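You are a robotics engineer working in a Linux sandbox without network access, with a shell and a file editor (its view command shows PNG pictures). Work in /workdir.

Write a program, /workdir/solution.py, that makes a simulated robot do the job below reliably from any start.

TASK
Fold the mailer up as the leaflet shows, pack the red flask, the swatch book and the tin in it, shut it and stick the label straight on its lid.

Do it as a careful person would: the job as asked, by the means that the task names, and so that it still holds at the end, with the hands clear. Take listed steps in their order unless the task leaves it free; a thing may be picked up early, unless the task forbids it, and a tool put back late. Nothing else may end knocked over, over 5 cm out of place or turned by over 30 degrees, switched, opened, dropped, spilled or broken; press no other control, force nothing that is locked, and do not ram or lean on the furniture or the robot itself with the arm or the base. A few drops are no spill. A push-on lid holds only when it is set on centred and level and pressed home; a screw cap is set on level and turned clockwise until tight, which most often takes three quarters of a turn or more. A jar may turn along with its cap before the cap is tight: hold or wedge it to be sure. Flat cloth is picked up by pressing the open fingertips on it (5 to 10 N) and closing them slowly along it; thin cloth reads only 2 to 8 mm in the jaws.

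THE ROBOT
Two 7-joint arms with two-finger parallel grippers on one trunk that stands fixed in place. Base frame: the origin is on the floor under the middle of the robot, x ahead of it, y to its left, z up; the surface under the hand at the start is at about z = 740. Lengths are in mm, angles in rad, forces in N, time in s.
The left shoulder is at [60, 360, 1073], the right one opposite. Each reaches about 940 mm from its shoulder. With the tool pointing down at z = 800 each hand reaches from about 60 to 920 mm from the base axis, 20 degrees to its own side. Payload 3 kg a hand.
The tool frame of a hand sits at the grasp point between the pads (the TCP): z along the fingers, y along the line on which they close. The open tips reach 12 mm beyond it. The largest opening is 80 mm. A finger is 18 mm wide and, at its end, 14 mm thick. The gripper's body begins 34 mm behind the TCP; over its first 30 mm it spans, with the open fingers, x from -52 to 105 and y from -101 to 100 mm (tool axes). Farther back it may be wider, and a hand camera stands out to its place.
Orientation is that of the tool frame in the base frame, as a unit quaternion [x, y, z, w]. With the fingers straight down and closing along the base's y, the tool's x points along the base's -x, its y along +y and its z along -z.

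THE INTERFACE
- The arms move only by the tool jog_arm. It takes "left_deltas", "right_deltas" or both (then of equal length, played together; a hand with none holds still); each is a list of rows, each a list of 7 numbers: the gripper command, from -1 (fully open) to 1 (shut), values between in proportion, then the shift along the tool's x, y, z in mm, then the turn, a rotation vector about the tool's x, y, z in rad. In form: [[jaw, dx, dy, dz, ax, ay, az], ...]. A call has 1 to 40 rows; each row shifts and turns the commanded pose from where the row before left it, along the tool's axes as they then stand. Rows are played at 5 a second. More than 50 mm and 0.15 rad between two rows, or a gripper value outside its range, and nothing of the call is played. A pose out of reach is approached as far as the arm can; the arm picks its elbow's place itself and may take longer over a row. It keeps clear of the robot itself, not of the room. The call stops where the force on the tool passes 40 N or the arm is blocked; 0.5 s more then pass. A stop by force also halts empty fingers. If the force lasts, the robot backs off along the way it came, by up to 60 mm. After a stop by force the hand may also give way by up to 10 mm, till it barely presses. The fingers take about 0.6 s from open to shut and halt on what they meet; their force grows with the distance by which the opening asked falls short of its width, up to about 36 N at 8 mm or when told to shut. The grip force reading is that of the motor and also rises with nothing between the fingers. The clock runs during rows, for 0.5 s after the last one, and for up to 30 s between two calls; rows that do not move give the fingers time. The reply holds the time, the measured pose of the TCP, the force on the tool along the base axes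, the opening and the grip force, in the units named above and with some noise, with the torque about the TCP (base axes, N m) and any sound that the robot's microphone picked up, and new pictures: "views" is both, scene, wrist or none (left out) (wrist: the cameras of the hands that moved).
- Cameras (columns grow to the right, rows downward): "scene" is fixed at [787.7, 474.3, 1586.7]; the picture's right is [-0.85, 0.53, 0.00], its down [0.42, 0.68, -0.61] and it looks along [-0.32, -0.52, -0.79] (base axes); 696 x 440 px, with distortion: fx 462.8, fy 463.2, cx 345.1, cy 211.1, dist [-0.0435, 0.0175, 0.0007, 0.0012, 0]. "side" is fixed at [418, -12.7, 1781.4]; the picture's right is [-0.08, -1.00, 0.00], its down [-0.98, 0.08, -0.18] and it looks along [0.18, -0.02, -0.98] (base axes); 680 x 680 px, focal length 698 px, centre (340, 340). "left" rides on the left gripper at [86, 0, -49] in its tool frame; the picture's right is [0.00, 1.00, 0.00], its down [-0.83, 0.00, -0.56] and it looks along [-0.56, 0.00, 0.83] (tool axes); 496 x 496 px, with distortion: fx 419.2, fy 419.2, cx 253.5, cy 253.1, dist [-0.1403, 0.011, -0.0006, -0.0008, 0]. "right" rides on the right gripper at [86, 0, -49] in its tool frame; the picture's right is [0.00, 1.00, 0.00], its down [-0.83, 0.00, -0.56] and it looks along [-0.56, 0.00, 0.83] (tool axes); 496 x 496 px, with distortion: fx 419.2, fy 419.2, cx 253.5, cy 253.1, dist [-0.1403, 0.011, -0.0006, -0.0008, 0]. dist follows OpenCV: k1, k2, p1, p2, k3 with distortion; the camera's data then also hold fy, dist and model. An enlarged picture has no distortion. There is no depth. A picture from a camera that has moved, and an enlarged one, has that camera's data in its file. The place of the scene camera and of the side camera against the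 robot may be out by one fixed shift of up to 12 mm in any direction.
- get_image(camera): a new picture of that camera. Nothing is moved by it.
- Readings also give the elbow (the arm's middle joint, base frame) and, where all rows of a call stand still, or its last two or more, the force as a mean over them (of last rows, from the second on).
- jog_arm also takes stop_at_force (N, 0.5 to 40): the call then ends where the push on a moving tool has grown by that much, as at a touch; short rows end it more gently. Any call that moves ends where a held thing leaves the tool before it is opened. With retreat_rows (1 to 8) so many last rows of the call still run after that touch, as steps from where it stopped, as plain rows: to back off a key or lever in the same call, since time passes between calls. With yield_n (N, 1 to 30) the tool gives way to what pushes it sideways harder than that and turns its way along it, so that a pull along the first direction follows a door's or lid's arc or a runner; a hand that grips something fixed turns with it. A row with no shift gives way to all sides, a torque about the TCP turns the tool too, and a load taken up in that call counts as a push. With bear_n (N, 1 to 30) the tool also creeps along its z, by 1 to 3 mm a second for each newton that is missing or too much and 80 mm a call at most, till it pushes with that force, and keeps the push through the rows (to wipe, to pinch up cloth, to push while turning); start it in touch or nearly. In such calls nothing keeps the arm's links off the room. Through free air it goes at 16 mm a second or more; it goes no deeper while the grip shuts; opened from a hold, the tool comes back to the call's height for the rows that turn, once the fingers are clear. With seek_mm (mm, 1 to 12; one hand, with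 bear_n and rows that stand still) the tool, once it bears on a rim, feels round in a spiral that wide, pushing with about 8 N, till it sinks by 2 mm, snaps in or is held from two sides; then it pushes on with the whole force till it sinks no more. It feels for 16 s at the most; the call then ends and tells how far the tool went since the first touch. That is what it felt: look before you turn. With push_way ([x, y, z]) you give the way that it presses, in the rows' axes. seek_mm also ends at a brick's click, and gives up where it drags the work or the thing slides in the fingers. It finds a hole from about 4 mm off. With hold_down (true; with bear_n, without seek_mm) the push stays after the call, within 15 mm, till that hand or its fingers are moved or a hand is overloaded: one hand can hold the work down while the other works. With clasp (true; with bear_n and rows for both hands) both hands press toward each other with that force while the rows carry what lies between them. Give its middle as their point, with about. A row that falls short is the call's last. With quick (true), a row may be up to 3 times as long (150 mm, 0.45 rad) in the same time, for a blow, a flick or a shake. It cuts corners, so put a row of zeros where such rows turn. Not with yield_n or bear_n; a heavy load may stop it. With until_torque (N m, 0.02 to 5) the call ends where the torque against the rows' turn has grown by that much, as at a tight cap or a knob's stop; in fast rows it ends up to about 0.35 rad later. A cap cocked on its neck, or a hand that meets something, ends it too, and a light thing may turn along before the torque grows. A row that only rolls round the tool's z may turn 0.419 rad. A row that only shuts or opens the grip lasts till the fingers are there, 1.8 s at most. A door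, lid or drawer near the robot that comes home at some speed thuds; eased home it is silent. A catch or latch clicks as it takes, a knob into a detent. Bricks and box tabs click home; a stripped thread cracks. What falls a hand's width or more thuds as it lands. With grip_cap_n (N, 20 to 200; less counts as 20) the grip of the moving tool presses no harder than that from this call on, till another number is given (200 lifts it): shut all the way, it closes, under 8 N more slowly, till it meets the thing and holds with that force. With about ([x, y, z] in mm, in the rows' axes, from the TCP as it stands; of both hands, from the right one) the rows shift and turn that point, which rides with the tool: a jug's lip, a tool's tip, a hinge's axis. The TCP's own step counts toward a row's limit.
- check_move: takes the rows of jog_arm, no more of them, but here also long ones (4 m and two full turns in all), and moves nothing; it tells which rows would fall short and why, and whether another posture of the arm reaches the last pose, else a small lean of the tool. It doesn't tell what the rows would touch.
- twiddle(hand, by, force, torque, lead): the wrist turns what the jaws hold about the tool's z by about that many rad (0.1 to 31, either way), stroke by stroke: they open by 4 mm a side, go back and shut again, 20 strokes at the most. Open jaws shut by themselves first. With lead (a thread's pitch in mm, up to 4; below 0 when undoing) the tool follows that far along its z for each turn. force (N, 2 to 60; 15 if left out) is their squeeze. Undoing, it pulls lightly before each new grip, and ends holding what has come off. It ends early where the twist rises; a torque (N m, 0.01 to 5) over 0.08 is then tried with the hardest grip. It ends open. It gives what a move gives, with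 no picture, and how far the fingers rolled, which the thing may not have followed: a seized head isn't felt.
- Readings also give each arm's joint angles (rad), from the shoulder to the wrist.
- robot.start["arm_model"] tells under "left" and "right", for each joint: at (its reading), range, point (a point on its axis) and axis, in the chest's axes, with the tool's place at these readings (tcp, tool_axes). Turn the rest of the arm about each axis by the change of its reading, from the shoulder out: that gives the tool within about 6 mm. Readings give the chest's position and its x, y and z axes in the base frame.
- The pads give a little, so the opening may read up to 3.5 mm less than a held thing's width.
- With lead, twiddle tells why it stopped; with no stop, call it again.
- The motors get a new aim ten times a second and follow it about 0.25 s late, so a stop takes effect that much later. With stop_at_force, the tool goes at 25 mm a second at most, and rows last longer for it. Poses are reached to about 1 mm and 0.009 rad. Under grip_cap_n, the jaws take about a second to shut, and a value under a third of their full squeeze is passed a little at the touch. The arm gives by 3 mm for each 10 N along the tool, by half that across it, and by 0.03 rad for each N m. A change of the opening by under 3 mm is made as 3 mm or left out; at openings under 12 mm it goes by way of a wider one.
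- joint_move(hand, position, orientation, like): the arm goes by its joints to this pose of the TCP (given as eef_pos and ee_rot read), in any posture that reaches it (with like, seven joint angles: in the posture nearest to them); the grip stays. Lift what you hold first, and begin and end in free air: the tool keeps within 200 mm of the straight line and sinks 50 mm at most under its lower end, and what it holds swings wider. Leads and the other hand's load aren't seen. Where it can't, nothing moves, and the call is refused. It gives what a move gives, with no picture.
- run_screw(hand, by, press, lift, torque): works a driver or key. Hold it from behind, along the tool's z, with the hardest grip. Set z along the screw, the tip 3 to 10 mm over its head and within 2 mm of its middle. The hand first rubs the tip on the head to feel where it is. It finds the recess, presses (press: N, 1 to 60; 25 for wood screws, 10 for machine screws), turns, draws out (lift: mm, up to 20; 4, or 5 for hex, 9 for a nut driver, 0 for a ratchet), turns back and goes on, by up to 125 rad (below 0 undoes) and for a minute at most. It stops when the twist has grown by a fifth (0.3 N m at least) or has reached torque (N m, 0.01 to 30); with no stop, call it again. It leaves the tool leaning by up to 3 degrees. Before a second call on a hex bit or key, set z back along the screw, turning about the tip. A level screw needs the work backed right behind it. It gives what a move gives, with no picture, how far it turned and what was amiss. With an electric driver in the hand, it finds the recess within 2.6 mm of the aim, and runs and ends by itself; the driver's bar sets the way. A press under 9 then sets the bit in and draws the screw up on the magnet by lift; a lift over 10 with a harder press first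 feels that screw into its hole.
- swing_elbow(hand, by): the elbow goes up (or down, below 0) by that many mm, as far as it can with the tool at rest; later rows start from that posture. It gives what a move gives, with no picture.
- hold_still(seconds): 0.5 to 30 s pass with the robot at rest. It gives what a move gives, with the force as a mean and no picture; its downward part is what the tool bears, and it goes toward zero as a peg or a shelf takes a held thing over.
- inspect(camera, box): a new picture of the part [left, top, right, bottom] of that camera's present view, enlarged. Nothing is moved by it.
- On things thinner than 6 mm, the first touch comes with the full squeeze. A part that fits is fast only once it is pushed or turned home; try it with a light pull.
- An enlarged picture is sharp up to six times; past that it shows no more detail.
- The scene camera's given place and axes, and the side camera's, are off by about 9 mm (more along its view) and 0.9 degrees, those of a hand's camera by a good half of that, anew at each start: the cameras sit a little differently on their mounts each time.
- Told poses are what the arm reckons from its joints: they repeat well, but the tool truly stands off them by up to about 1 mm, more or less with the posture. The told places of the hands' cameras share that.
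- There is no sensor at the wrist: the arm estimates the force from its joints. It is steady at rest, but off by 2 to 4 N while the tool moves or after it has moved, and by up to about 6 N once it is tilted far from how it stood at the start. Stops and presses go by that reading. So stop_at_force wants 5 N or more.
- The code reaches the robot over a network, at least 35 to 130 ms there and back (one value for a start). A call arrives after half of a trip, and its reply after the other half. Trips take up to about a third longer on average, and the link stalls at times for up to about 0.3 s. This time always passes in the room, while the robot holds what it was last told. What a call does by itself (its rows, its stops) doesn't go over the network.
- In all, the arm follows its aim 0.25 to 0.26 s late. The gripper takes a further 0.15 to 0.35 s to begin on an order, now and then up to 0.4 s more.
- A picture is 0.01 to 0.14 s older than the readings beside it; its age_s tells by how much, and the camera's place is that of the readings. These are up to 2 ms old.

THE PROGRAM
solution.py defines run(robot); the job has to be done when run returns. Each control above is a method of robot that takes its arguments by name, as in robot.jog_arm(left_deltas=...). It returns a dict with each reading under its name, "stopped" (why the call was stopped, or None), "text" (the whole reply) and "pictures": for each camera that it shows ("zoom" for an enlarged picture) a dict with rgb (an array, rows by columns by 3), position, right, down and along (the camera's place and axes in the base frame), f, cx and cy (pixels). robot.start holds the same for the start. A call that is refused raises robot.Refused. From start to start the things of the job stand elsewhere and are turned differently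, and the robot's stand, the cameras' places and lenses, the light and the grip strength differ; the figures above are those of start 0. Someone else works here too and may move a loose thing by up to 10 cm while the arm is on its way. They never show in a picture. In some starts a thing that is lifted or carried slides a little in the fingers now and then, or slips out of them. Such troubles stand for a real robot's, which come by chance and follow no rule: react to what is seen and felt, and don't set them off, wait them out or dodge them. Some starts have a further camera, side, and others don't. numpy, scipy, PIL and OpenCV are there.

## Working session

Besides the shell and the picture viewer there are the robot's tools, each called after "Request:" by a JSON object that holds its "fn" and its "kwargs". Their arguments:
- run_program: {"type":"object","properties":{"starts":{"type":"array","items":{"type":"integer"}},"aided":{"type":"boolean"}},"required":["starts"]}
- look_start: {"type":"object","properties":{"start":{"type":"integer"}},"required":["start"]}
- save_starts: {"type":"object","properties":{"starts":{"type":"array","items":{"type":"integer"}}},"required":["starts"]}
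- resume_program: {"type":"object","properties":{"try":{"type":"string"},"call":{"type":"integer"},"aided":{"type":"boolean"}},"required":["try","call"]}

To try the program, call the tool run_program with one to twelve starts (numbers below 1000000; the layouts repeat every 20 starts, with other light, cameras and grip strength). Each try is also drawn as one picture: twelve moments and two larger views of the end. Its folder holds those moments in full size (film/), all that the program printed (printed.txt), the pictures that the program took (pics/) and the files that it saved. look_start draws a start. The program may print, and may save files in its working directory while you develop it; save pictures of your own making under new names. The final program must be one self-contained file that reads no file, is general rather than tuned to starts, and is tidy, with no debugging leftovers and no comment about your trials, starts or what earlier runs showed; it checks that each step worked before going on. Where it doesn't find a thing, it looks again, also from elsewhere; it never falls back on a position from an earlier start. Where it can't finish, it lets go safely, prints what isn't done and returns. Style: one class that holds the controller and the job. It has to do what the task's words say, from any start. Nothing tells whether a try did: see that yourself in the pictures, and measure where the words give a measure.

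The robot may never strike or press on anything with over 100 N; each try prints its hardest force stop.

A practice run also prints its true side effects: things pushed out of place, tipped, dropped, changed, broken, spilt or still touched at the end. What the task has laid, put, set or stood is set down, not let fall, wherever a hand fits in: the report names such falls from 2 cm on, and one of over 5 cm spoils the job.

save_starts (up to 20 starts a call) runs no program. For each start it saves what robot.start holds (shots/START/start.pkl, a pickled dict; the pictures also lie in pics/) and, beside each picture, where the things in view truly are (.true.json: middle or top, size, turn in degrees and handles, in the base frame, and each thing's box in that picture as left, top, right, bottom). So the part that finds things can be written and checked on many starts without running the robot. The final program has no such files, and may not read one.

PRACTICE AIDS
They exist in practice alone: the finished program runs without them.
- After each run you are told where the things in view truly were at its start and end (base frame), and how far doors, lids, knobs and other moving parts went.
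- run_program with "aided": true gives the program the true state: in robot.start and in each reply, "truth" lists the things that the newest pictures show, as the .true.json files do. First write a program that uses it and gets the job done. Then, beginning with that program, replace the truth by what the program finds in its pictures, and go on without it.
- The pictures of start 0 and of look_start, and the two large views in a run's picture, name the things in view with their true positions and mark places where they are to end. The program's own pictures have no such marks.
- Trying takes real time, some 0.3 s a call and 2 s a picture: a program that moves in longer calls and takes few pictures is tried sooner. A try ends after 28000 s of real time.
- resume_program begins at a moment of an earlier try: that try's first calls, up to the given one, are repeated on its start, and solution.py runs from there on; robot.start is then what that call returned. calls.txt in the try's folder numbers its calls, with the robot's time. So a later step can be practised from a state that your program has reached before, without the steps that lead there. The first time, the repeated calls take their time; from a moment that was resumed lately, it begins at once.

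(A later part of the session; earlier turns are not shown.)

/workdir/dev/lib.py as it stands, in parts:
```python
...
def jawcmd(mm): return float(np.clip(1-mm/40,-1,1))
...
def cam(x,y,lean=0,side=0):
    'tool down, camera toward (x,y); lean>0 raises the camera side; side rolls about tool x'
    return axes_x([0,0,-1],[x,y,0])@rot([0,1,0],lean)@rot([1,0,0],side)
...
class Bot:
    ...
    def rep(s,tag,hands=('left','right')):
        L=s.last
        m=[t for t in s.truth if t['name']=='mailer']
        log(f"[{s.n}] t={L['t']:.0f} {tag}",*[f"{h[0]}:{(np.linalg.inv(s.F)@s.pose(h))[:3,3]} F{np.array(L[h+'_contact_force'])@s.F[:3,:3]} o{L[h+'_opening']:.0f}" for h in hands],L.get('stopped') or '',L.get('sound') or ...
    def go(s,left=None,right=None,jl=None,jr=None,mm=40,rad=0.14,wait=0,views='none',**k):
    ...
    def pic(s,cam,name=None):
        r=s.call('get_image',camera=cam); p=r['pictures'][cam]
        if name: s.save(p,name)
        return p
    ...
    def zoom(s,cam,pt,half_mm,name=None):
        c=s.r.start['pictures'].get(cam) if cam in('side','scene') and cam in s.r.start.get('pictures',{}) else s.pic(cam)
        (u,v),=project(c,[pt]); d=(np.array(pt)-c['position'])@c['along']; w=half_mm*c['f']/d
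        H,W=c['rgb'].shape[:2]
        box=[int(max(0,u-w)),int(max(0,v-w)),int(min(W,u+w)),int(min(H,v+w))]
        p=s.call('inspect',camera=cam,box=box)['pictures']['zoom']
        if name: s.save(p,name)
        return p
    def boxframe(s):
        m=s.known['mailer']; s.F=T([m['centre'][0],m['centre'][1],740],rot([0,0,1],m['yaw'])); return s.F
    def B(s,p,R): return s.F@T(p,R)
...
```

```bash
cd /workdir; ls; cat dev/lib.py
```

```text
dev
pics
runs
shots
solution.py
start0
tmp
import numpy as np, cv2, pickle, json, time
from scipy.spatial.transform import Rotation as Rot
np.set_printoptions(precision=1,suppress=True,linewidth=200)
A=lambda *v: np.array(v,float)
def unit(v):
    v=np.asarray(v,float); return v/np.linalg.norm(v)
def rot(axis,deg): return Rot.from_rotvec(unit(axis)*np.radians(deg)).as_matrix()
def T(p,R=np.eye(3)):
    M=np.eye(4); M[:3,:3]=R; M[:3,3]=p; return M
def axes(z,y):
    z=unit(z); y=np.asarray(y,float); y=unit(y-z*(y@z)); return np.column_stack([np.cross(y,z),y,z])
def axes_x(z,x):
    z=unit(z); x=np.asarray(x,float); x=unit(x-z*(x@z)); return np.column_stack([x,np.cross(z,x),z])
S=lambda a:np.sin(np.radians(a)); C=lambda a:np.cos(np.radians(a))
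DOWN=axes([0,0,-1],[0,1,0])
LOG=open('log.txt','a')
def log(*a):
    print(*a,file=LOG,flush=True)
def jawcmd(mm): return float(np.clip(1-mm/40,-1,1))
class Abort(Exception): pass
def cam(x,y,lean=0,side=0):
    'tool down, camera toward (x,y); lean>0 raises the camera side; side rolls about tool x'
    return axes_x([0,0,-1],[x,y,0])@rot([0,1,0],lean)@rot([1,0,0],side)
def exp(f):
    def run(robot):
        b=Bot(robot)
        try: f(b)
        except Abort:
            b.pic('scene','zz_scene')
    return run
def line(a,b,mm):
    n=max(1,int(np.ceil(np.linalg.norm(a[:3,3]-b[:3,3])/mm))); rv=Rot.from_matrix(a[:3,:3].T@b[:3,:3]).as_rotvec()
    return [T(a[:3,3]+(b[:3,3]-a[:3,3])*i/n,a[:3,:3]@Rot.from_rotvec(rv*i/n).as_matrix()) for i in range(1,n+1)]
class Bot:
    strict=True; F=np.eye(4)
    def __init__(s,robot):
        s.r=robot; s.last=dict(robot.start); s.n=0
        s.cmd={h:s.pose(h) for h in('left','right')}
        s.jaw={h:(1.0 if s.last[h+'_finger_force']>10 else jawcmd(s.last[h+'_opening'])) for h in('left','right')}
        s.truth=robot.start.get('truth',[]); s.known={t['name']:t for t in s.truth}
    def pose(s,h): return T(s.last[h+'_eef_pos'],Rot.from_quat(s.last[h+'_ee_rot']).as_matrix())
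    def call(s,name,**k):
        r=getattr(s.r,name)(**k); s.n+=1
        s.last.update(r)
        for l in r.get('text','').split('\n'):
            if any(w in l for w in('sound','click','thud','heard')): log('  ~',l[:150])
        if r.get('stopped'): log(f'  !! call {s.n}',r['stopped'][:200]); s.last['stopped']=None
        if r.get('truth'):
            s.truth=r['truth']; s.known.update({t['name']:t for t in s.truth})
        return r
    def angles(s):
        return ' '.join(''.join(w[0] for w in t['name'].split()[1:])+'=%.0f'%t['now'] for t in sorted(s.truth,key=lambda t:t['name']) if 'now' in t and abs(t['now'])>=1)
    def rep(s,tag,hands=('left','right')):
        L=s.last
        m=[t for t in s.truth if t['name']=='mailer']
        log(f"[{s.n}] t={L['t']:.0f} {tag}",*[f"{h[0]}:{(np.linalg.inv(s.F)@s.pose(h))[:3,3]} F{np.array(L[h+'_contact_force'])@s.F[:3,:3]} o{L[h+'_opening']:.0f}" for h in hands],L.get('stopped') or '',L.get('sound') or '','|',s.angles(),(m[0]['centre'],m[0]['yaw'],m[0]['tilt']) if m else '')
    def go(s,left=None,right=None,jl=None,jr=None,mm=40,rad=0.14,wait=0,views='none',**k):
        "left/right: pose or list of poses (or (pose,jaw mm))"
        paths={h:(p if isinstance(p,list) else [p]) for h,p in(('left',left),('right',right)) if p is not None}
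        for h,j in(('left',jl),('right',jr)):
            if j is not None:
                s.jaw[h]=jawcmd(j); paths.setdefault(h,[s.cmd[h]])
        n=max(len(p) for p in paths.values())
        rows={h:[] for h in paths}; cur={h:s.cmd[h] for h in paths}
        for i in range(n):
            tg={};m=1
            for h,p in paths.items():
                w=p[min(i,len(p)-1)]; j=s.jaw[h]
                if isinstance(w,tuple): w,j=w[0],jawcmd(w[1])
                d=w[:3,3]-cur[h][:3,3]; rv=Rot.from_matrix(cur[h][:3,:3].T@w[:3,:3]).as_rotvec()
                tg[h]=(w,j,d,rv); m=max(m,int(np.ceil(np.linalg.norm(d)/mm-1e-6)),int(np.ceil(np.linalg.norm(rv)/rad-1e-6)))
            for h,(w,j,d,rv) in tg.items():
                R=cur[h][:3,:3]; j0=s.jaw[h]
                for q in range(m):
                    rows[h].append([float(j0+(j-j0)*(q+1)/m),*map(float,R.T@d/m),*map(float,rv/m)]); R=R@Rot.from_rotvec(rv/m).as_matrix()
                cur[h]=w; s.jaw[h]=j
        for h in rows: rows[h]+=[[s.jaw[h],0,0,0,0,0,0]]*wait
        N=len(next(iter(rows.values())))
        for i in range(0,N,40):
            r=s.call('jog_arm',**{h+'_deltas':v[i:i+40] for h,v in rows.items()},views=views if i+40>=N else 'none',**k)
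            if r['stopped']: break
        for h in rows:
            e=np.linalg.norm(s.pose(h)[:3,3]-cur[h][:3,3])
            if e>10 and not r['stopped'] and 'bear_n' not in k: log('  ?? off',h,round(e,1),[l for l in r['text'].split('\n') if not l.startswith(('left_','right_','chest','t:'))])
            s.cmd[h]=s.pose(h) if (e>10 or r['stopped'] or 'bear_n' in k or 'yield_n' in k) else cur[h]
            if r['stopped'] and 'left the tool' in r['stopped']: return s.go(**{g:(cur[g],(1-s.jaw[g])*40) for g in rows},mm=3,rad=.06,wait=wait)
            if s.strict and (e>10 and 'bear_n' not in k or r['stopped']) and 'stop_at_force' not in k: s.rep('ABORT'); raise Abort()
        return r
    def hold(s,h,n=12):
        s.one(h,s.cmd[h],wait=5,bear_n=min(n,6))
        return s.one(h,s.cmd[h],wait=3,bear_n=n,hold_down=True)
    def one(s,h,path=None,jaw=None,**k): return s.go(**{h:path,'j'+h[0]:jaw},**k)
    def pic(s,cam,name=None):
        r=s.call('get_image',camera=cam); p=r['pictures'][cam]
        if name: s.save(p,name)
        return p
    def save(s,p,name):
        cv2.imwrite(name+'.png',p['rgb'][:,:,::-1]); pickle.dump(p,open(name+'.pkl','wb'))
    def zoom(s,cam,pt,half_mm,name=None):
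        c=s.r.start['pictures'].get(cam) if cam in('side','scene') and cam in s.r.start.get('pictures',{}) else s.pic(cam)
        (u,v),=project(c,[pt]); d=(np.array(pt)-c['position'])@c['along']; w=half_mm*c['f']/d
        H,W=c['rgb'].shape[:2]
        box=[int(max(0,u-w)),int(max(0,v-w)),int(min(W,u+w)),int(min(H,v+w))]
        p=s.call('inspect',camera=cam,box=box)['pictures']['zoom']
        if name: s.save(p,name)
        return p
    def boxframe(s):
        m=s.known['mailer']; s.F=T([m['centre'][0],m['centre'][1],740],rot([0,0,1],m['yaw'])); return s.F
    def B(s,p,R): return s.F@T(p,R)
def project(c,P):
    P=np.asarray(P,float)-c['position']; z=P@c['along']; x=P@c['right']/z; y=P@c['down']/z
    if c.get('dist') is not None:
        k1,k2,p1,p2,k3=c['dist']; r2=x*x+y*y; g=1+r2*(k1+r2*(k2+r2*k3))
        x,y=x*g+2*p1*x*y+p2*(r2+2*x*x),y*g+p1*(r2+2*y*y)+2*p2*x*y
    return np.stack([c['cx']+c['f']*x,c['cy']+c.get('fy',c['f'])*y],-1)
def rectify(c,F,x0,x1,y0,y1,z,s=2):
    X,Y=np.meshgrid(np.arange(x0,x1,1/s),np.arange(y1,y0,-1/s))
    P=np.stack([X,Y,X*0+z],-1)@F[:3,:3].T+F[:3,3]; uv=project(c,P).astype('float32')
    return cv2.remap(c['rgb'],uv[...,0],uv[...,1],cv2.INTER_CUBIC)
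def lookpose(target,direction,dist,right):
    "tool pose whose camera looks at target along direction"
    a=unit(direction); r=np.asarray(right,float); r=unit(r-a*(r@a)); d=np.cross(a,r)
    C=np.column_stack([r,d,a]); Ct=np.column_stack([[0,1,0],unit([-.8265,0,-.563]),unit([-.563,0,.8265])])
    R=C@Ct.T
    return T(np.asarray(target)-a*dist-R@A(86,0,-49),R)
```

```bash
cd /workdir; cat dev/job.py; cat solution.py
```

```text
import sys,os; sys.path.insert(0,'/workdir/dev')
from lib import *
VAR=int(os.getcwd().split('start')[-1])//20 if 'start' in os.getcwd() else 0
def chain(ang,s,L=(55,109.5,48),p=(56.5,1.5)):
    p=A(*p); a=0
    for l,d in zip(L,ang):
        a+=d; u=A(C(a),S(a))
        if s<=l+1e-6: return p+u*s,a
        p=p+u*l; s-=l
    return p,a
def interp(K,n):
    K=np.array(K,float); return [K[i]+(K[i+1]-K[i])*j/n[i] for i in range(len(K)-1) for j in range(1,n[i]+1)]
OTHER={'left':'right','right':'left'}
class Job(Bot):
    def front(b):
        B=b.B; RL=cam(1,0); RR=cam(0,1,-30); x=28; yh=46
        L=lambda y,z:B((x,y-54,z),RL)
        P=lambda a,r:L(-56.5-r*C(a),12.7+r*S(a))
        b.go(right=B((x,yh,70),RR),left=L(-118,70),jl=80,jr=80)
        b.go(right=B((x,yh,23),RR),left=L(-118,18),mm=15)
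        b.go(right=B((x,yh,10.3),RR),left=P(0,59),mm=2,wait=2); b.rep('hold')
        b.go(left=P(0,53.5),mm=1.5,wait=1)
        b.go(left=[P(a,53.5) for a in np.arange(2.5,53,2.5)],wait=5); b.rep('50',['left'])
        b.go(left=[P(a,53.5) for a in range(48,24,-4)]+[P(20,57),P(16,62)],wait=1); b.rep('off',['left'])
        b.go(left=[L(-114,12.7+8),L(-108,12.7+8)]+[P(a,np.interp(a,[12,45,90],[51,46,41])) for a in range(15,91,5)],wait=2); b.rep('90',['left'])
        b.go(left=[P(a,41) for a in range(95,141,5)],wait=2); b.rep('140')
        b.call('hold_still',seconds=8)
        b.go(left=[P(a,41) for a in range(130,79,-10)]+[L(-100,54),L(-110,90)],wait=2); b.rep('off',['left'])
        b.go(right=B((x,yh,40),RR),mm=10)
    def back(b,peak=155,dwell=12):
        B=b.B; F=b.F; R1=cam(1,0); RH=cam(0,-1,-24); yh=-36
        def edge(ang,pre,sag):
            p,a=chain(ang,212.5); return B((0,p[0]+1.5*S(a)+14-pre,p[1]-0.8-sag+12),R1)
        def corner(y,h,lean=20):
            R=cam(0,1,-lean); return B(A(0,y,h)-R@A(-7,0,12),R)
        def polar(r,a,u=18): return corner(56.5+r*C(a)-u*S(20),1.5+r*S(a)-u*C(20))
        def P3(a): return corner(56.5+45*C(a)+1.5*S(a),1.5+45*S(a)-1.5*C(a),np.interp(a,[90,160],[28,24]))
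        b.go(right=[B((28,100,90),cam(0,1)),B((0,290,70),R1)],left=B((0,-110,110),cam(1,-1)),jr=0)
        b.go(left=[B((0,-25,100),RH),B((0,-15,50),RH),B((0,-15,30),RH)])
        b.go(left=B((0,yh,23),RH),right=B((0,290,18),R1),mm=10)
        b.go(left=B((0,yh,9.5),RH),right=[B((0,288,12.7),R1)],mm=2,wait=2); b.rep('hold')
        b.go(right=edge((0,0,0),1.2,0),mm=1.5,wait=1)
        P1=[edge(k[:3],k[3],k[4]) for k in interp([(0,0,0,1.2,0),(4,4,1.4,1.5,0),(7,8,3,2,0),(7,38,5,1.5,0),(3,16,2,1.5,0)],[6,3,8,4])]
        b.go(right=P1[:17],wait=2); b.rep(f'P1',['right'])
        b.go(right=P1[17:]+[B((0,295,55),R1)],wait=2); b.rep(f'P1 off',['right'])
        P15=[polar(222,6),polar(214,6)]+[polar(np.interp(a,[6,25,60,90,105],[210,209,206,200,198]),a) for a in (8,10,13,16,20,25,30,36,42,48,54,60,66,72,78,84,90,96,102)]
        b.go(right=[B((0,300,45),cam(0,1,-20))]+P15,wait=2); b.rep(f'P15',['right'])
        b.go(right=[polar(198,a) for a in range(96,40,-8)]+[corner(240,110),corner(240,30,28)]); b.rep(f'P15 off',['right'])
        b.go(right=[corner(y,h,28) for y,h in((190,12),(136,10),(115,27),(88,41),(68,46))],mm=15); b.rep('P2',['right'])
        b.go(right=[P3(a) for a in np.linspace(85,peak,18)],wait=2); b.rep('P3')
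        b.call('hold_still',seconds=dwell); b.pic('scene','a2'); b.rep('dwell')
        b.go(right=[P3(x) for x in range(140,79,-10)]+[corner(150,46,28),corner(220,60,28)],wait=3); b.rep('off')
        b.go(left=B((0,yh,30),RH),mm=10)
        b.go(left=[B((0,-15,32),RH),B((0,-20,70),RH),B((0,-60,120),RH)],right=corner(260,200,0)); b.rep('clear')
    def tuckpose(b,bw,l,tf=0,s=24,x=0):
        p,a=chain((bw,l,tf),164.5+s); return b.B((x,p[0],p[1]),rot([1,0,0],a-90)@cam(1,0))
    def relid(b,peak=25):
        P=b.tuckpose
        b.go(right=[T((0,0,60))@P(83,-5,0,80),P(83,-12,0,70)],jr=60); b.go(right=P(83,-12),mm=20); b.go(jr=0,wait=5); b.rep('grip')
        b.go(right=[P(*k) for k in interp([(83,-12,0),(103,0,8)],[6])],wait=2); b.rep('taut')
        b.go(right=[P(*k) for k in interp([(103,0,8),(84,peak,4)],[6])],wait=2); b.rep('bent')
        b.call('hold_still',seconds=5); b.rep('dwell')
        b.go(right=[P(*k) for k in interp([(84,peak,4),(86,8,0)],[4])],wait=1)
        b.go(jr=60,wait=4); b.rep('open')
        b.go(right=P(88,3,0,100)); b.rep('up')
    def grip_front(b,sg,lean=12):
        "sg=+1: the left hand holds at -X so that the right hand can work at +X"
        h='left' if sg>0 else 'right'; R=cam(-sg,0,-lean)
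        b.one(h,[b.B((-sg*85,-59,120),R)],jaw=40)
        b.one(h,[b.B((-sg*60,-59,33),R)],mm=15)
        b.one(h,b.B((-sg*60,-56.5,33),R),jaw=0,wait=5); b.rep('grip')
    def sync(b,h): b.cmd[h]=b.pose(h)
    def letgo(b,h,sg):
        b.one(h,jaw=40,wait=3); b.one(h,T((0,0,15))@b.cmd[h],wait=1); b.sync(h)
        b.one(h,T((0,0,70))@b.cmd[h])
    def fin(b,sg,c,w=80,fwd=0,out=0):
        "pose of the working hand (camera to the front) with the middle of its inner fingertip at c"
        R=rot([0,1,0],sg*out)@cam(0,-1,-fwd)
        return b.B(A(sg*c[0],c[1],c[2])-R@A(0,sg*(w/2+7),12),R)
    def earpose(b,sg,t,a,gap=0,r=None,z=29,wall=90):
        r=r or np.interp(a,[0,40,70],[42,42,37])
        fwd=30*(t>0); out=np.interp(a,[10,70],[12,0])*(t>0)
        u=A(C(a),-t*S(a),0); n=A(S(a),t*C(a),0)
        ext=9*abs(C(a))+12*S(a)+fwd/3*max(0,C(a))
        c=A(90.5,t*(56.5+42*C(wall)),z)+r*u+(1.5+ext+gap)*n
        return b.fin(sg,c,80,fwd,out)
    def ear(b,sg,t,wall,peak=140,dwell=8):
        h='right' if sg>0 else 'left'; E=lambda a,**k:b.earpose(sg,t,a,wall=wall,**k)
        up=T((0,0,50)); r0=66 if t>0 else 42
        b.one(h,[up@E(0,gap=6,r=r0),E(0,gap=6,r=r0)],jaw=80,mm=30)
        b.one(h,[E(0,gap=6)]+[E(a) for a in np.linspace(0,peak,21)],mm=10,wait=2); b.rep(f'ear{t} peak')
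        b.call('hold_still',seconds=dwell)
        b.one(h,[E(a) for a in np.linspace(peak,65,7)]+[E(65,gap=12),up@E(65,gap=12)],wait=1); b.rep(f'ear{t} off',[h])
    def side(b,sg,y=0):
        h='right' if sg>0 else 'left'; w=56
        CH=((55,7,53),(93,1.5))
        def edge(al,ta,pre,deep=2.0):
            p,a=chain((al,ta*.55,ta*.45),115,*CH); return b.fin(sg,(p[0]+1.5*S(a)+7-pre,y,p[1]-deep),0)
        def face(al,t1,t2,r,w,t,k=7):
            p,a=chain((al,t1,t2),62+r,*CH); c=p+1.5*A(S(a),-C(a))+k*A(C(t),-S(t))
            return b.fin(sg,(c[0],y,c[1]),w,0,t),w
        def G(x,z,w,t):
            "outer pad corner at (x,z)"
            c=A(x,z)-(w+7)*A(C(t),-S(t)); return b.fin(sg,(c[0],y,c[1]),w,0,t),w
        b.one(h,b.fin(sg,(224,y,50),0),jaw=0); b.one(h,b.fin(sg,(224,y,6),0),mm=15,wait=1); b.cmd[h]=b.pose(h); b.one(h,edge(0,0,-5),mm=2,wait=1)
        b.one(h,edge(0,0,1.3),mm=1.5,wait=1); b.rep('edge')
        b.one(h,[edge(*k) for k in interp([(0,0,1.3),(5,8,1.4),(14,20,1.5),(30,22,1.5)],[6,5,6])],wait=1); b.rep('e',[h])
        b.one(h,[edge(*k) for k in interp([(30,22,1.5),(55,22,1)],[7])],wait=5); b.rep('e',[h])
        b.one(h,[edge(*k) for k in interp([(55,22,1),(26,12,0),(18,0,-8)],[7,2])],wait=1); b.rep('off',[h])
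        b.one(h,[edge(14,0,-6,18)]+[edge(*k,18) for k in interp([(14,4,1),(30,16,2),(60,18,2)],[4,6])],mm=8,wait=1); b.rep('e2',[h])
        b.one(h,[face(*k) for k in interp([(66,9,6,35,0,6),(90,8,6,35,20,22),(90,25,8,35,w,22)],[6,6])],mm=8,wait=2); b.rep('up',[h])
        b.one(h,[face(*k) for k in interp([(90,25,8,35,w,22),(90,58,8,38,w,22)],[6])],mm=8,wait=2); b.rep('t66',[h])
        for k in [(102,46,w,22),(98,36,48,20),(96,34,42,8),(96,31,34,0),(95.5,25,24,0),(95,18,20,0)]:
            b.one(h,[G(*k)],mm=3,rad=.06,wait=1)
        b.rep('rolled',[h])
    def flat(b,sg,c,tilt=82,at=(-9.3,0,2)):
        "hand lying level, coming from side sg, camera up"
        R=axes_x([-sg*S(tilt),0,-C(tilt)],[-sg*C(tilt),0,S(tilt)])
        return b.B(A(sg*c[0],c[1],c[2])-R@A(*at),R)
    def square(b,sg):
        h='right' if sg>0 else 'left'; F=lambda z,x=95:b.flat(sg,(x,0,z))
        b.one(h,[b.flat(sg,(150,-20,140),40),F(110,150)],jaw=80); b.one(h,F(70,130),wait=1); b.sync(h); b.one(h,[F(66),F(60)],mm=10,wait=1); b.rep('over')
        for z,w in [(58,80),(56.5,74),(55,68),(53.5,62),(52,56),(50,50),(48,47)]:
            b.one(h,[(F(z),w)],wait=2); b.rep(f'{z} {w}',[h])
def job(f):
    def run(robot):
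        b=Job(robot)
        try: f(b)
        except Abort: b.pic('scene','zz_scene')
    return run
import sys,os; sys.path.insert(0,'/workdir/dev')
from job import *
@job
def run(b):
    b.boxframe(); b.jaw['left']=1; B=b.B
    b.go(left=T((0,0,-2))@b.cmd['left'],mm=1)
    b.go(right=b.fin(1,(150,-100,150)))
    b.ear(1,-1,90); b.ear(1,1,76)
    b.boxframe(); b.side(1,-6)
    b.letgo('left',1); b.square(-1); b.pic('scene','a1')
```

```bash
cd /workdir; cat dev/L; dev/L 250 | tail -40; ls runs | tail -3; cat > solution.py <<'E'
import sys,os; sys.path.insert(0,'/workdir/dev')
from job import *
@job
def run(b):
    b.boxframe(); B=b.B; b.jaw['right']=jawcmd(20)
    b.strict=False
    R=cam(0,-1)
    b.rep('start')
    for z in (27,25,23.5,22):
        b.go(right=[(B((86,-6,z),R),20)],mm=2,wait=2); b.rep(f'z{z}')
    b.go(right=[(B((88.5,-6,22),R),12)],mm=2,wait=4); b.rep('12')
    b.go(right=[(B((89.5,-6,22),R),0)],mm=2,wait=5); b.rep('pinch')
    b.pic('scene','a1')
    b.go(right=[(B((89.5,-6,20),R),0)],mm=2,wait=3); b.rep('pinch20')
    b.go(right=[(B((89.5,-6,30),R),30)],mm=4,wait=3); b.rep('open')
    b.go(right=[(B((89.5,-6,100),R),30)],mm=10,wait=3); b.rep('up')
    b.pic('scene','a2')
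E
```

```text
#!/bin/bash
d=$(ls -d /workdir/runs/* | tail -1); echo $d; cat $d/log.txt | cut -c1-${1:-400}; grep -A30 Traceback $d/printed.txt | tail -8
/workdir/runs/047_start18
[4] t=208 ear-1 peak l:[-76.4 -54.7  22.6] F[-0.2 -1.3 12.3] o3 r:[119.1 -20.1  41.1] F[1.  0.1 0.6] o80   | fw=92 lbe=76 lfe=86 rbe=-11 rfe=137 ([540.0, 71.0, 742.0], -90.0, 0)
[6] t=219 ear-1 off r:[179.4 -33.8  91.3] F[ 0.3 -0.2  0.5] o80   | fw=92 lbe=76 lfe=86 rbe=-11 rfe=80 ([540.0, 71.0, 742.0], -90.0, 0)
[8] t=227 ear1 peak l:[-76.7 -54.8  22.6] F[-0.5 -1.7 11.6] o3 r:[119.7  24.8  40. ] F[ 2.2 -2.3 -0.5] o80   | fw=92 lbe=76 lfe=86 rbe=139 rfe=80 ([541.0, 72.0, 742.0], -89.0, 0)
[10] t=238 ear1 off r:[183.7  40.6  88.5] F[ 1.1 -3.3  0.3] o80   | fw=92 lbe=76 lfe=86 rbe=82 ([541.0, 71.0, 742.0], -90.0, 0)
[14] t=245 edge l:[-75.9 -55.5  22.6] F[-0.1 -0.7 10.4] o3 r:[222.4  -5.7  12.4] F[ 5.1 -2.   7.6] o0   | fw=92 lbe=76 lfe=86 rbe=82 rfe=80 ([541.0, 70.0, 742.0], -90.0, 0)
[15] t=249 e r:[192.9  -6.8  84.4] F[ 1.9 -2.6 -0.2] o0   | fw=90 lbe=76 lfe=86 rbe=82 rfe=82 riw=14 row=24 rwt=19 ([540.0, 71.0, 742.0], -90.0, 0)
[16] t=252 e r:[154.5  -6.7 114.1] F[ 2.7 -1.1  0.6] o0   | fw=91 lbe=76 lfe=86 rbe=82 rfe=83 row=17 rwt=4 ([540.0, 71.0, 742.0], -90.0, 0)
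[17] t=255 off r:[225.8  -6.5  46. ] F[ 0.6 -1.7  0.5] o0   | fw=91 lbe=76 lfe=86 rbe=82 rfe=83 row=17 rwt=4 ([540.0, 71.0, 741.0], -90.0, 0)
[18] t=260 e2 r:[148.3  -6.1 101.5] F[ 2.3 -0.5  0.6] o0   | fw=91 lbe=76 lfe=86 rbe=82 rfe=88 riw=8 row=58 rwt=14 ([541.0, 71.0, 741.0], -90.0, 0)
[19] t=264 up r:[116.3  -6.5  88.9] F[0.5 0.6 3.2] o56   | fw=92 lbe=76 lfe=86 rbe=90 rfe=90 riw=12 row=90 rwt=20 ([540.0, 71.0, 741.0], -90.0, 0)
[20] t=266 t66 r:[98.  -6.  72.8] F[3.8 0.1 2.6] o56   | fw=92 lbe=76 lfe=86 rbe=92 rfe=90 riw=13 row=90 rwt=51 ([541.0, 72.0, 742.0], -90.0, 0)
[26] t=280 rolled r:[85.  -6.  30.4] F[ 0.6 -0.8  0. ] o20   | bw=82 fw=92 lbe=76 lfe=86 rbe=89 rfe=90 riw=94 row=89 rwt=71 ([541.0, 72.0, 741.0], -90.0, 0)
[32] t=293 over l:[-95.9   0.5  69.7] F[2.2 1.8 0. ] o80 r:[85.3 -5.8 30.3] F[ 1.  -0.5  1.5] o20   | fw=83 lbe=76 lfe=86 rbe=89 rfe=89 riw=93 row=89 rwt=72 ([542.0, 71.0, 741.0], -90.0, 0)
[33] t=294 58 80 l:[-95.9   0.8  67.3] F[2.6 2.1 0. ] o80   | fw=83 lbe=76 lfe=86 rbe=89 rfe=89 riw=93 row=89 rwt=72 ([542.0, 71.0, 741.0], -90.0, 0)
[34] t=296 56.5 74 l:[-96.    0.5  65.7] F[2.5 2.2 0.3] o74   | fw=83 lbe=77 lfe=86 rbe=89 rfe=89 riw=93 row=89 rwt=72 ([542.0, 71.0, 741.0], -90.0, 0)
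[35] t=297 55 68 l:[-95.9   0.6  65. ] F[2.1 1.8 4.2] o67   | fw=84 lbe=77 lfe=86 rbe=89 rfe=89 riw=93 row=89 rwt=72 ([542.0, 71.0, 741.0], -90.0, 0)
[36] t=298 53.5 62 l:[-96.    0.8  64.5] F[3.  3.6 5.4] o61   | fw=86 lbe=76 lfe=85 rbe=89 rfe=89 riw=93 row=89 rwt=72 ([542.0, 71.0, 742.0], -90.0, 0)
[37] t=299 52 56 l:[-96.1   1.   63.3] F[1.8 1.5 6.3] o56   | fw=89 lbe=76 lfe=85 rbe=89 rfe=89 riw=93 row=89 rwt=72 ([542.0, 71.0, 741.0], -90.0, 0)
[38] t=300 50 50 l:[-96.2   0.7  62.4] F[ 1.4  0.3 11.3] o51   | fw=92 lbe=76 lfe=85 rbe=90 rfe=90 riw=93 row=89 rwt=72 ([542.0, 71.0, 741.0], -90.0, 0)
[39] t=302 48 47 l:[-95.8   0.9  62.1] F[ 2.1  1.3 14.4] o48   | fw=92 lbe=78 lfe=85 rbe=90 rfe=90 riw=93 row=89 rwt=72 ([542.0, 71.0, 742.0], -90.0, 0)
045_start18
046_start18
047_start18
```

Request:
{"fn": "resume_program", "kwargs": {"try": "047_start18", "call": 112, "aided": true}}

```text
start 18: the program ran to its end; ended at 316 s after 11 calls; force stops 0; side effects: proof box left front ear is still touched; proof box left back ear is still touched; picture: runs/048_start18/film.png
truly, at the start (base frame, mm): mailer middle [542.0, 18.0, 742.0], turned -149.0 degrees; red flask middle [513.0, 276.0, 749.0], turned 25.0 degrees; mailer inside top [544.0, 15.0, 743.0], turned -149.0 degrees; swatch book middle [590.0, 340.0, 748.0], turned 2.0 degrees; tin middle [415.0, 385.0, 749.0], turned -53.0 degrees; label middle [451.0, -357.0, 815.0], turned -65.0 degrees; mailer tuck flap middle [667.0, -192.0, 741.0], turned to 0.0 degrees (shut 90.0, open 0.0); mailer lid middle [627.0, -125.0, 742.0], turned to 0.0 degrees (shut 90.0, open 0.0); mailer left lid wing middle [715.0, -74.0, 742.0], turned to 0.0 degrees (shut 90.0, open 0.0); mailer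 right lid wing middle [540.0, -178.0, 742.0], turned to -0.0 degrees (shut 90.0, open 0.0); mailer back wall middle [585.0, -54.0, 742.0], turned to -0.1 degrees (shut 90.0, open 0.0); mailer left front ear middle [598.0, 148.0, 742.0], turned to -0.0 degrees (shut 90.0, open 0.0); label feeder middle [491.0, -338.0, 777.0], turned -65.0 degrees; mailer left back ear middle [683.0, 6.0, 742.0], turned to -0.0 degrees (shut 90.0, open 0.0); mailer right back ear middle [486.0, -112.0, 742.0], turned to -0.0 degrees (shut 90.0, open 0.0); mailer leaflet middle [882.0, 18.0, 873.0], turned -90.0 degrees
truly, at the end (base frame, mm): mailer middle [542.0, 71.0, 742.0], turned -90.0 degrees; red flask middle [467.0, 297.0, 749.0], turned -10.0 degrees; mailer inside top [546.0, 71.0, 743.0], turned -90.0 degrees; swatch book middle [574.0, 343.0, 748.0], turned -14.0 degrees; tin middle [415.0, 385.0, 749.0], turned -53.0 degrees; label middle [451.0, -357.0, 815.0], turned -65.0 degrees; mailer right wall top middle [542.0, -22.0, 799.0], turned to 62.2 degrees (shut 90.0, open 0.0); mailer left front ear middle [511.0, 162.0, 767.0], turned to 85.7 degrees (shut 90.0, open 0.0); mailer left back ear middle [573.0, 166.0, 767.0], turned to 78.0 degrees (shut 90.0, open 0.0); mailer right inner wall middle [542.0, -2.0, 780.0], turned to 79.8 degrees (shut 90.0, open 0.0); mailer left outer wall middle [542.0, 192.0, 742.0], turned to 1.0 degrees (shut 90.0, open 0.0); mailer right outer wall middle [542.0, -24.0, 769.0], turned to 87.4 degrees (shut 90.0, open 0.0); mailer right lid wing middle [607.0, -31.0, 852.0], turned to -0.2 degrees (shut 90.0, open 0.0); mailer right front ear middle [511.0, -20.0, 767.0], turned to 89.4 degrees (shut 90.0, open 0.0); mailer left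 wall top middle [542.0, 222.0, 742.0], turned to -0.0 degrees (shut 90.0, open 0.0); mailer left lid wing middle [607.0, 173.0, 852.0], turned to -0.0 degrees (shut 90.0, open 0.0)
truly, parts that move: mailer tuck flap turns from 90 (shut) to 0 (open) degrees: 0 at the start, 0 to 0 on the way, 0 at the end; mailer lid turns from 90 (shut) to 0 (open) degrees: 0 at the start, -12.2 to 0 on the way, -12.2 at the end; mailer left lid wing turns from 90 (shut) to 0 (open) degrees: 0 at the start, 0 to 0 on the way, -0 at the end; mailer right lid wing turns from 90 (shut) to 0 (open) degrees: -0 at the start, -0.3 to -0 on the way, -0.2 at the end; mailer back wall turns from 90 (shut) to 0 (open) degrees: -0.1 at the start, -0.1 to 82.2 on the way, 82.2 at the end; mailer left front ear turns from 90 (shut) to 0 (open) degrees: -0 at the start, -0 to 85.9 on the way, 85.7 at the end; mailer left back ear turns from 90 (shut) to 0 (open) degrees: -0 at the start, -0 to 78 on the way, 78 at the end; mailer right back ear turns from 90 (shut) to 0 (open) degrees: -0 at the start, -11.2 to 138.9 on the way, 89.5 at the end
```

```bash
cd /workdir; dev/L 250
```

```text
/workdir/runs/048_start18
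[0] t=302 start l:[-95.6  -0.1  61.8] F[ 2.2  1.5 14.2] o48 r:[85.4 -7.  30.6] F[1.2 0.1 0.7] o20   | fw=92 lbe=78 lfe=85 rfe=90 row=89 rwt=72 ([542.0, 71.0, 742.0], -90.0, 0)
[1] t=303 z27 l:[-95.5  -0.2  61.8] F[ 2.1  1.6 14.3] o48 r:[85.4 -5.7 27.4] F[-0.8 -2.7  1.4] o20   | fw=92 lbe=78 lfe=86 rfe=90 row=89 rwt=72 ([542.0, 71.0, 741.0], -90.0, 0)
[2] t=304 z25 l:[-95.5  -0.2  61.8] F[ 2.3  1.4 14.2] o48 r:[85.5 -6.1 26.1] F[-0.3 -1.7  1.7] o20   | fw=92 lbe=78 lfe=86 rfe=90 row=89 rwt=72 ([542.0, 71.0, 741.0], -90.0, 0)
[3] t=306 z23.5 l:[-95.5  -0.2  61.8] F[ 2.5  1.5 14. ] o48 r:[85.4 -6.  26. ] F[ 0.8 -2.   4.8] o20   | fw=92 lbe=78 lfe=86 rfe=90 row=89 rwt=72 ([542.0, 71.0, 741.0], -90.0, 0)
[4] t=307 z22 l:[-95.5  -0.2  61.8] F[ 2.4  1.9 14. ] o48 r:[85.3 -5.9 25.7] F[ 2.  -3.5  9.3] o20   | fw=92 lbe=78 lfe=86 rfe=90 row=89 rwt=74 ([542.0, 71.0, 741.0], -90.0, 0)
[5] t=309 12 l:[-95.5  -0.2  61.8] F[ 2.6  1.9 13.9] o48 r:[87.4 -5.8 25.5] F[-0.  -4.   9.2] o15   | fw=92 lbe=78 lfe=86 rfe=90 row=89 rwt=73 ([542.0, 71.0, 741.0], -90.0, 0)
[6] t=310 pinch l:[-95.4  -0.2  61.8] F[ 2.6  1.7 13.7] o48 r:[87.8 -5.8 25.5] F[ 0.9 -3.5  9.9] o14   | fw=92 lbe=78 lfe=86 rfe=90 row=89 rwt=72 ([542.0, 71.0, 741.0], -90.0, 0)
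[8] t=312 pinch20 l:[-95.4  -0.2  61.8] F[ 2.7  1.9 13.7] o48 r:[88.  -5.6 25.6] F[ 0.8 -3.9 11.6] o13   | fw=92 lbe=78 lfe=86 rfe=90 row=89 rwt=71 ([542.0, 71.0, 741.0], -90.0, 0)
[9] t=314 open l:[-95.4  -0.2  61.7] F[ 2.4  1.2 14.2] o48 r:[89.5 -6.  30. ] F[ 0.1 -0.  -0.2] o31   | fw=92 lbe=78 lfe=86 rfe=90 row=89 rwt=69 ([542.0, 71.0, 741.0], -90.0, 0)
[10] t=316 up l:[-94.9  -0.1  62. ] F[ 3.5  1.7 13.7] o47 r:[89.7 -6.2 99.7] F[ 0.7 -2.1 -0.4] o30   | lbe=78 lfe=86 low=1 rfe=89 row=87 rwt=62 ([542.0, 71.0, 742.0], -90.0, 0)
```

```bash
cd /workdir; grep -h -i "pinch\|clamp" runs/03[2-9]*/log.txt runs/04*/log.txt | cut -c1-230 | head -20; cat > solution.py <<'E'
import sys,os; sys.path.insert(0,'/workdir/dev')
from job import *
@job
def run(b):
    b.boxframe(); B=b.B; b.jaw['right']=jawcmd(20)
    b.strict=False
    R=cam(0,-1); V='both'
    def z(n): b.zoom('left',B((85,0,20),np.eye(3))[:3,3],70,n)
    b.rep('start'); z('a0')
    b.go(right=[(B((89,-6,31),R),0)],mm=2,wait=5,views=V); b.rep('pinch'); z('a1')
    b.go(right=[(B((89,-6,27),R),0)],mm=2,wait=3,views=V); b.rep('pinch down'); z('a2')
    b.go(right=[(B((89,-6,27),R),14)],mm=2,wait=5,views=V); b.rep('14')
    for zz in (24,21,18):
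        b.go(right=[(B((89,-6,zz),R),14)],mm=2,wait=2,views=V); b.rep(f'z{zz}')
    z('a3')
    b.go(right=[(B((89.5,-6,18),R),0)],mm=2,wait=5,views=V); b.rep('pinch'); z('a4')
    b.go(right=[(B((89.5,-6,30),R),30)],mm=4,wait=3); b.rep('open')
    b.go(right=[(B((89.5,-6,100),R),30)],mm=10,wait=3,views=V); b.rep('up'); z('a5')
E
```

```text
[4] t=195 pinch l:[-59.2 -55.4  31.2] F[-0.  -0.9  8. ] o3 r:[86.1  1.3 39.3] F[-2.3 -1.3 10.9] o18   | bw=79 fw=90 rbe=89 rfe=90 riw=116 row=90 rwt=47 ([541.0, 71.0, 741.0], -90.0, 0)
[30] t=195 pinch l:[-58.9 -55.8  29.2] F[ 0.2  0.7 12. ] o3 r:[89.1  1.7 36.6] F[-0.4 -2.3  1. ] o2   | bw=85 fw=89 rbe=79 rfe=90 row=1 rwt=-1 ([542.0, 72.0, 741.0], -89.0, 0)
[19] t=195 pinch l:[-59.3 -56.1  29.6] F[-0.3 -0.2 14.2] o3 r:[89.6 -0.3 34.8] F[0.3 0.1 2.4] o9   | bw=82 fw=90 rbe=90 rfe=90 riw=113 row=90 rwt=67 ([541.0, 72.0, 741.0], -89.0, 0)
[1] t=195 pinch l:[-58.  -55.9  29.5] F[-0.8 -0.2 14. ] o3 r:[90.4 -0.5 33.5] F[ 2.5 -3.9  6.8] o9   | bw=82 fw=90 rbe=90 rfe=90 riw=113 row=90 rwt=67 ([541.0, 72.0, 741.0], -90.0, 0)
[11] t=213 pinch l:[-56.6 -56.1  29.6] F[ 2.8  2.6 10.3] o3 r:[89.   1.5 25.1] F[ 2.5 -6.3 29.1] o17   | bw=83 fw=89 rbe=89 rfe=89 riw=94 row=89 rwt=76 ([541.0, 70.0, 741.0], -90.0, 0)
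[12] t=214 pinch5 l:[-58.2 -55.5  29.6] F[-3.6  0.3  1.3] o3 r:[90.4  3.2 26.1] F[4.6 0.2 3.1] o9   | bw=83 fw=89 rbe=90 rfe=90 riw=112 row=90 rwt=68 ([542.0, 72.0, 742.0], -89.0, 0)
[6] t=310 pinch l:[-95.4  -0.2  61.8] F[ 2.6  1.7 13.7] o48 r:[87.8 -5.8 25.5] F[ 0.9 -3.5  9.9] o14   | fw=92 lbe=78 lfe=86 rfe=90 row=89 rwt=72 ([542.0, 71.0, 741.0], -90.0, 0)
[8] t=312 pinch20 l:[-95.4  -0.2  61.8] F[ 2.7  1.9 13.7] o48 r:[88.  -5.6 25.6] F[ 0.8 -3.9 11.6] o13   | fw=92 lbe=78 lfe=86 rfe=90 row=89 rwt=71 ([542.0, 71.0, 741.0], -90.0, 0)
```

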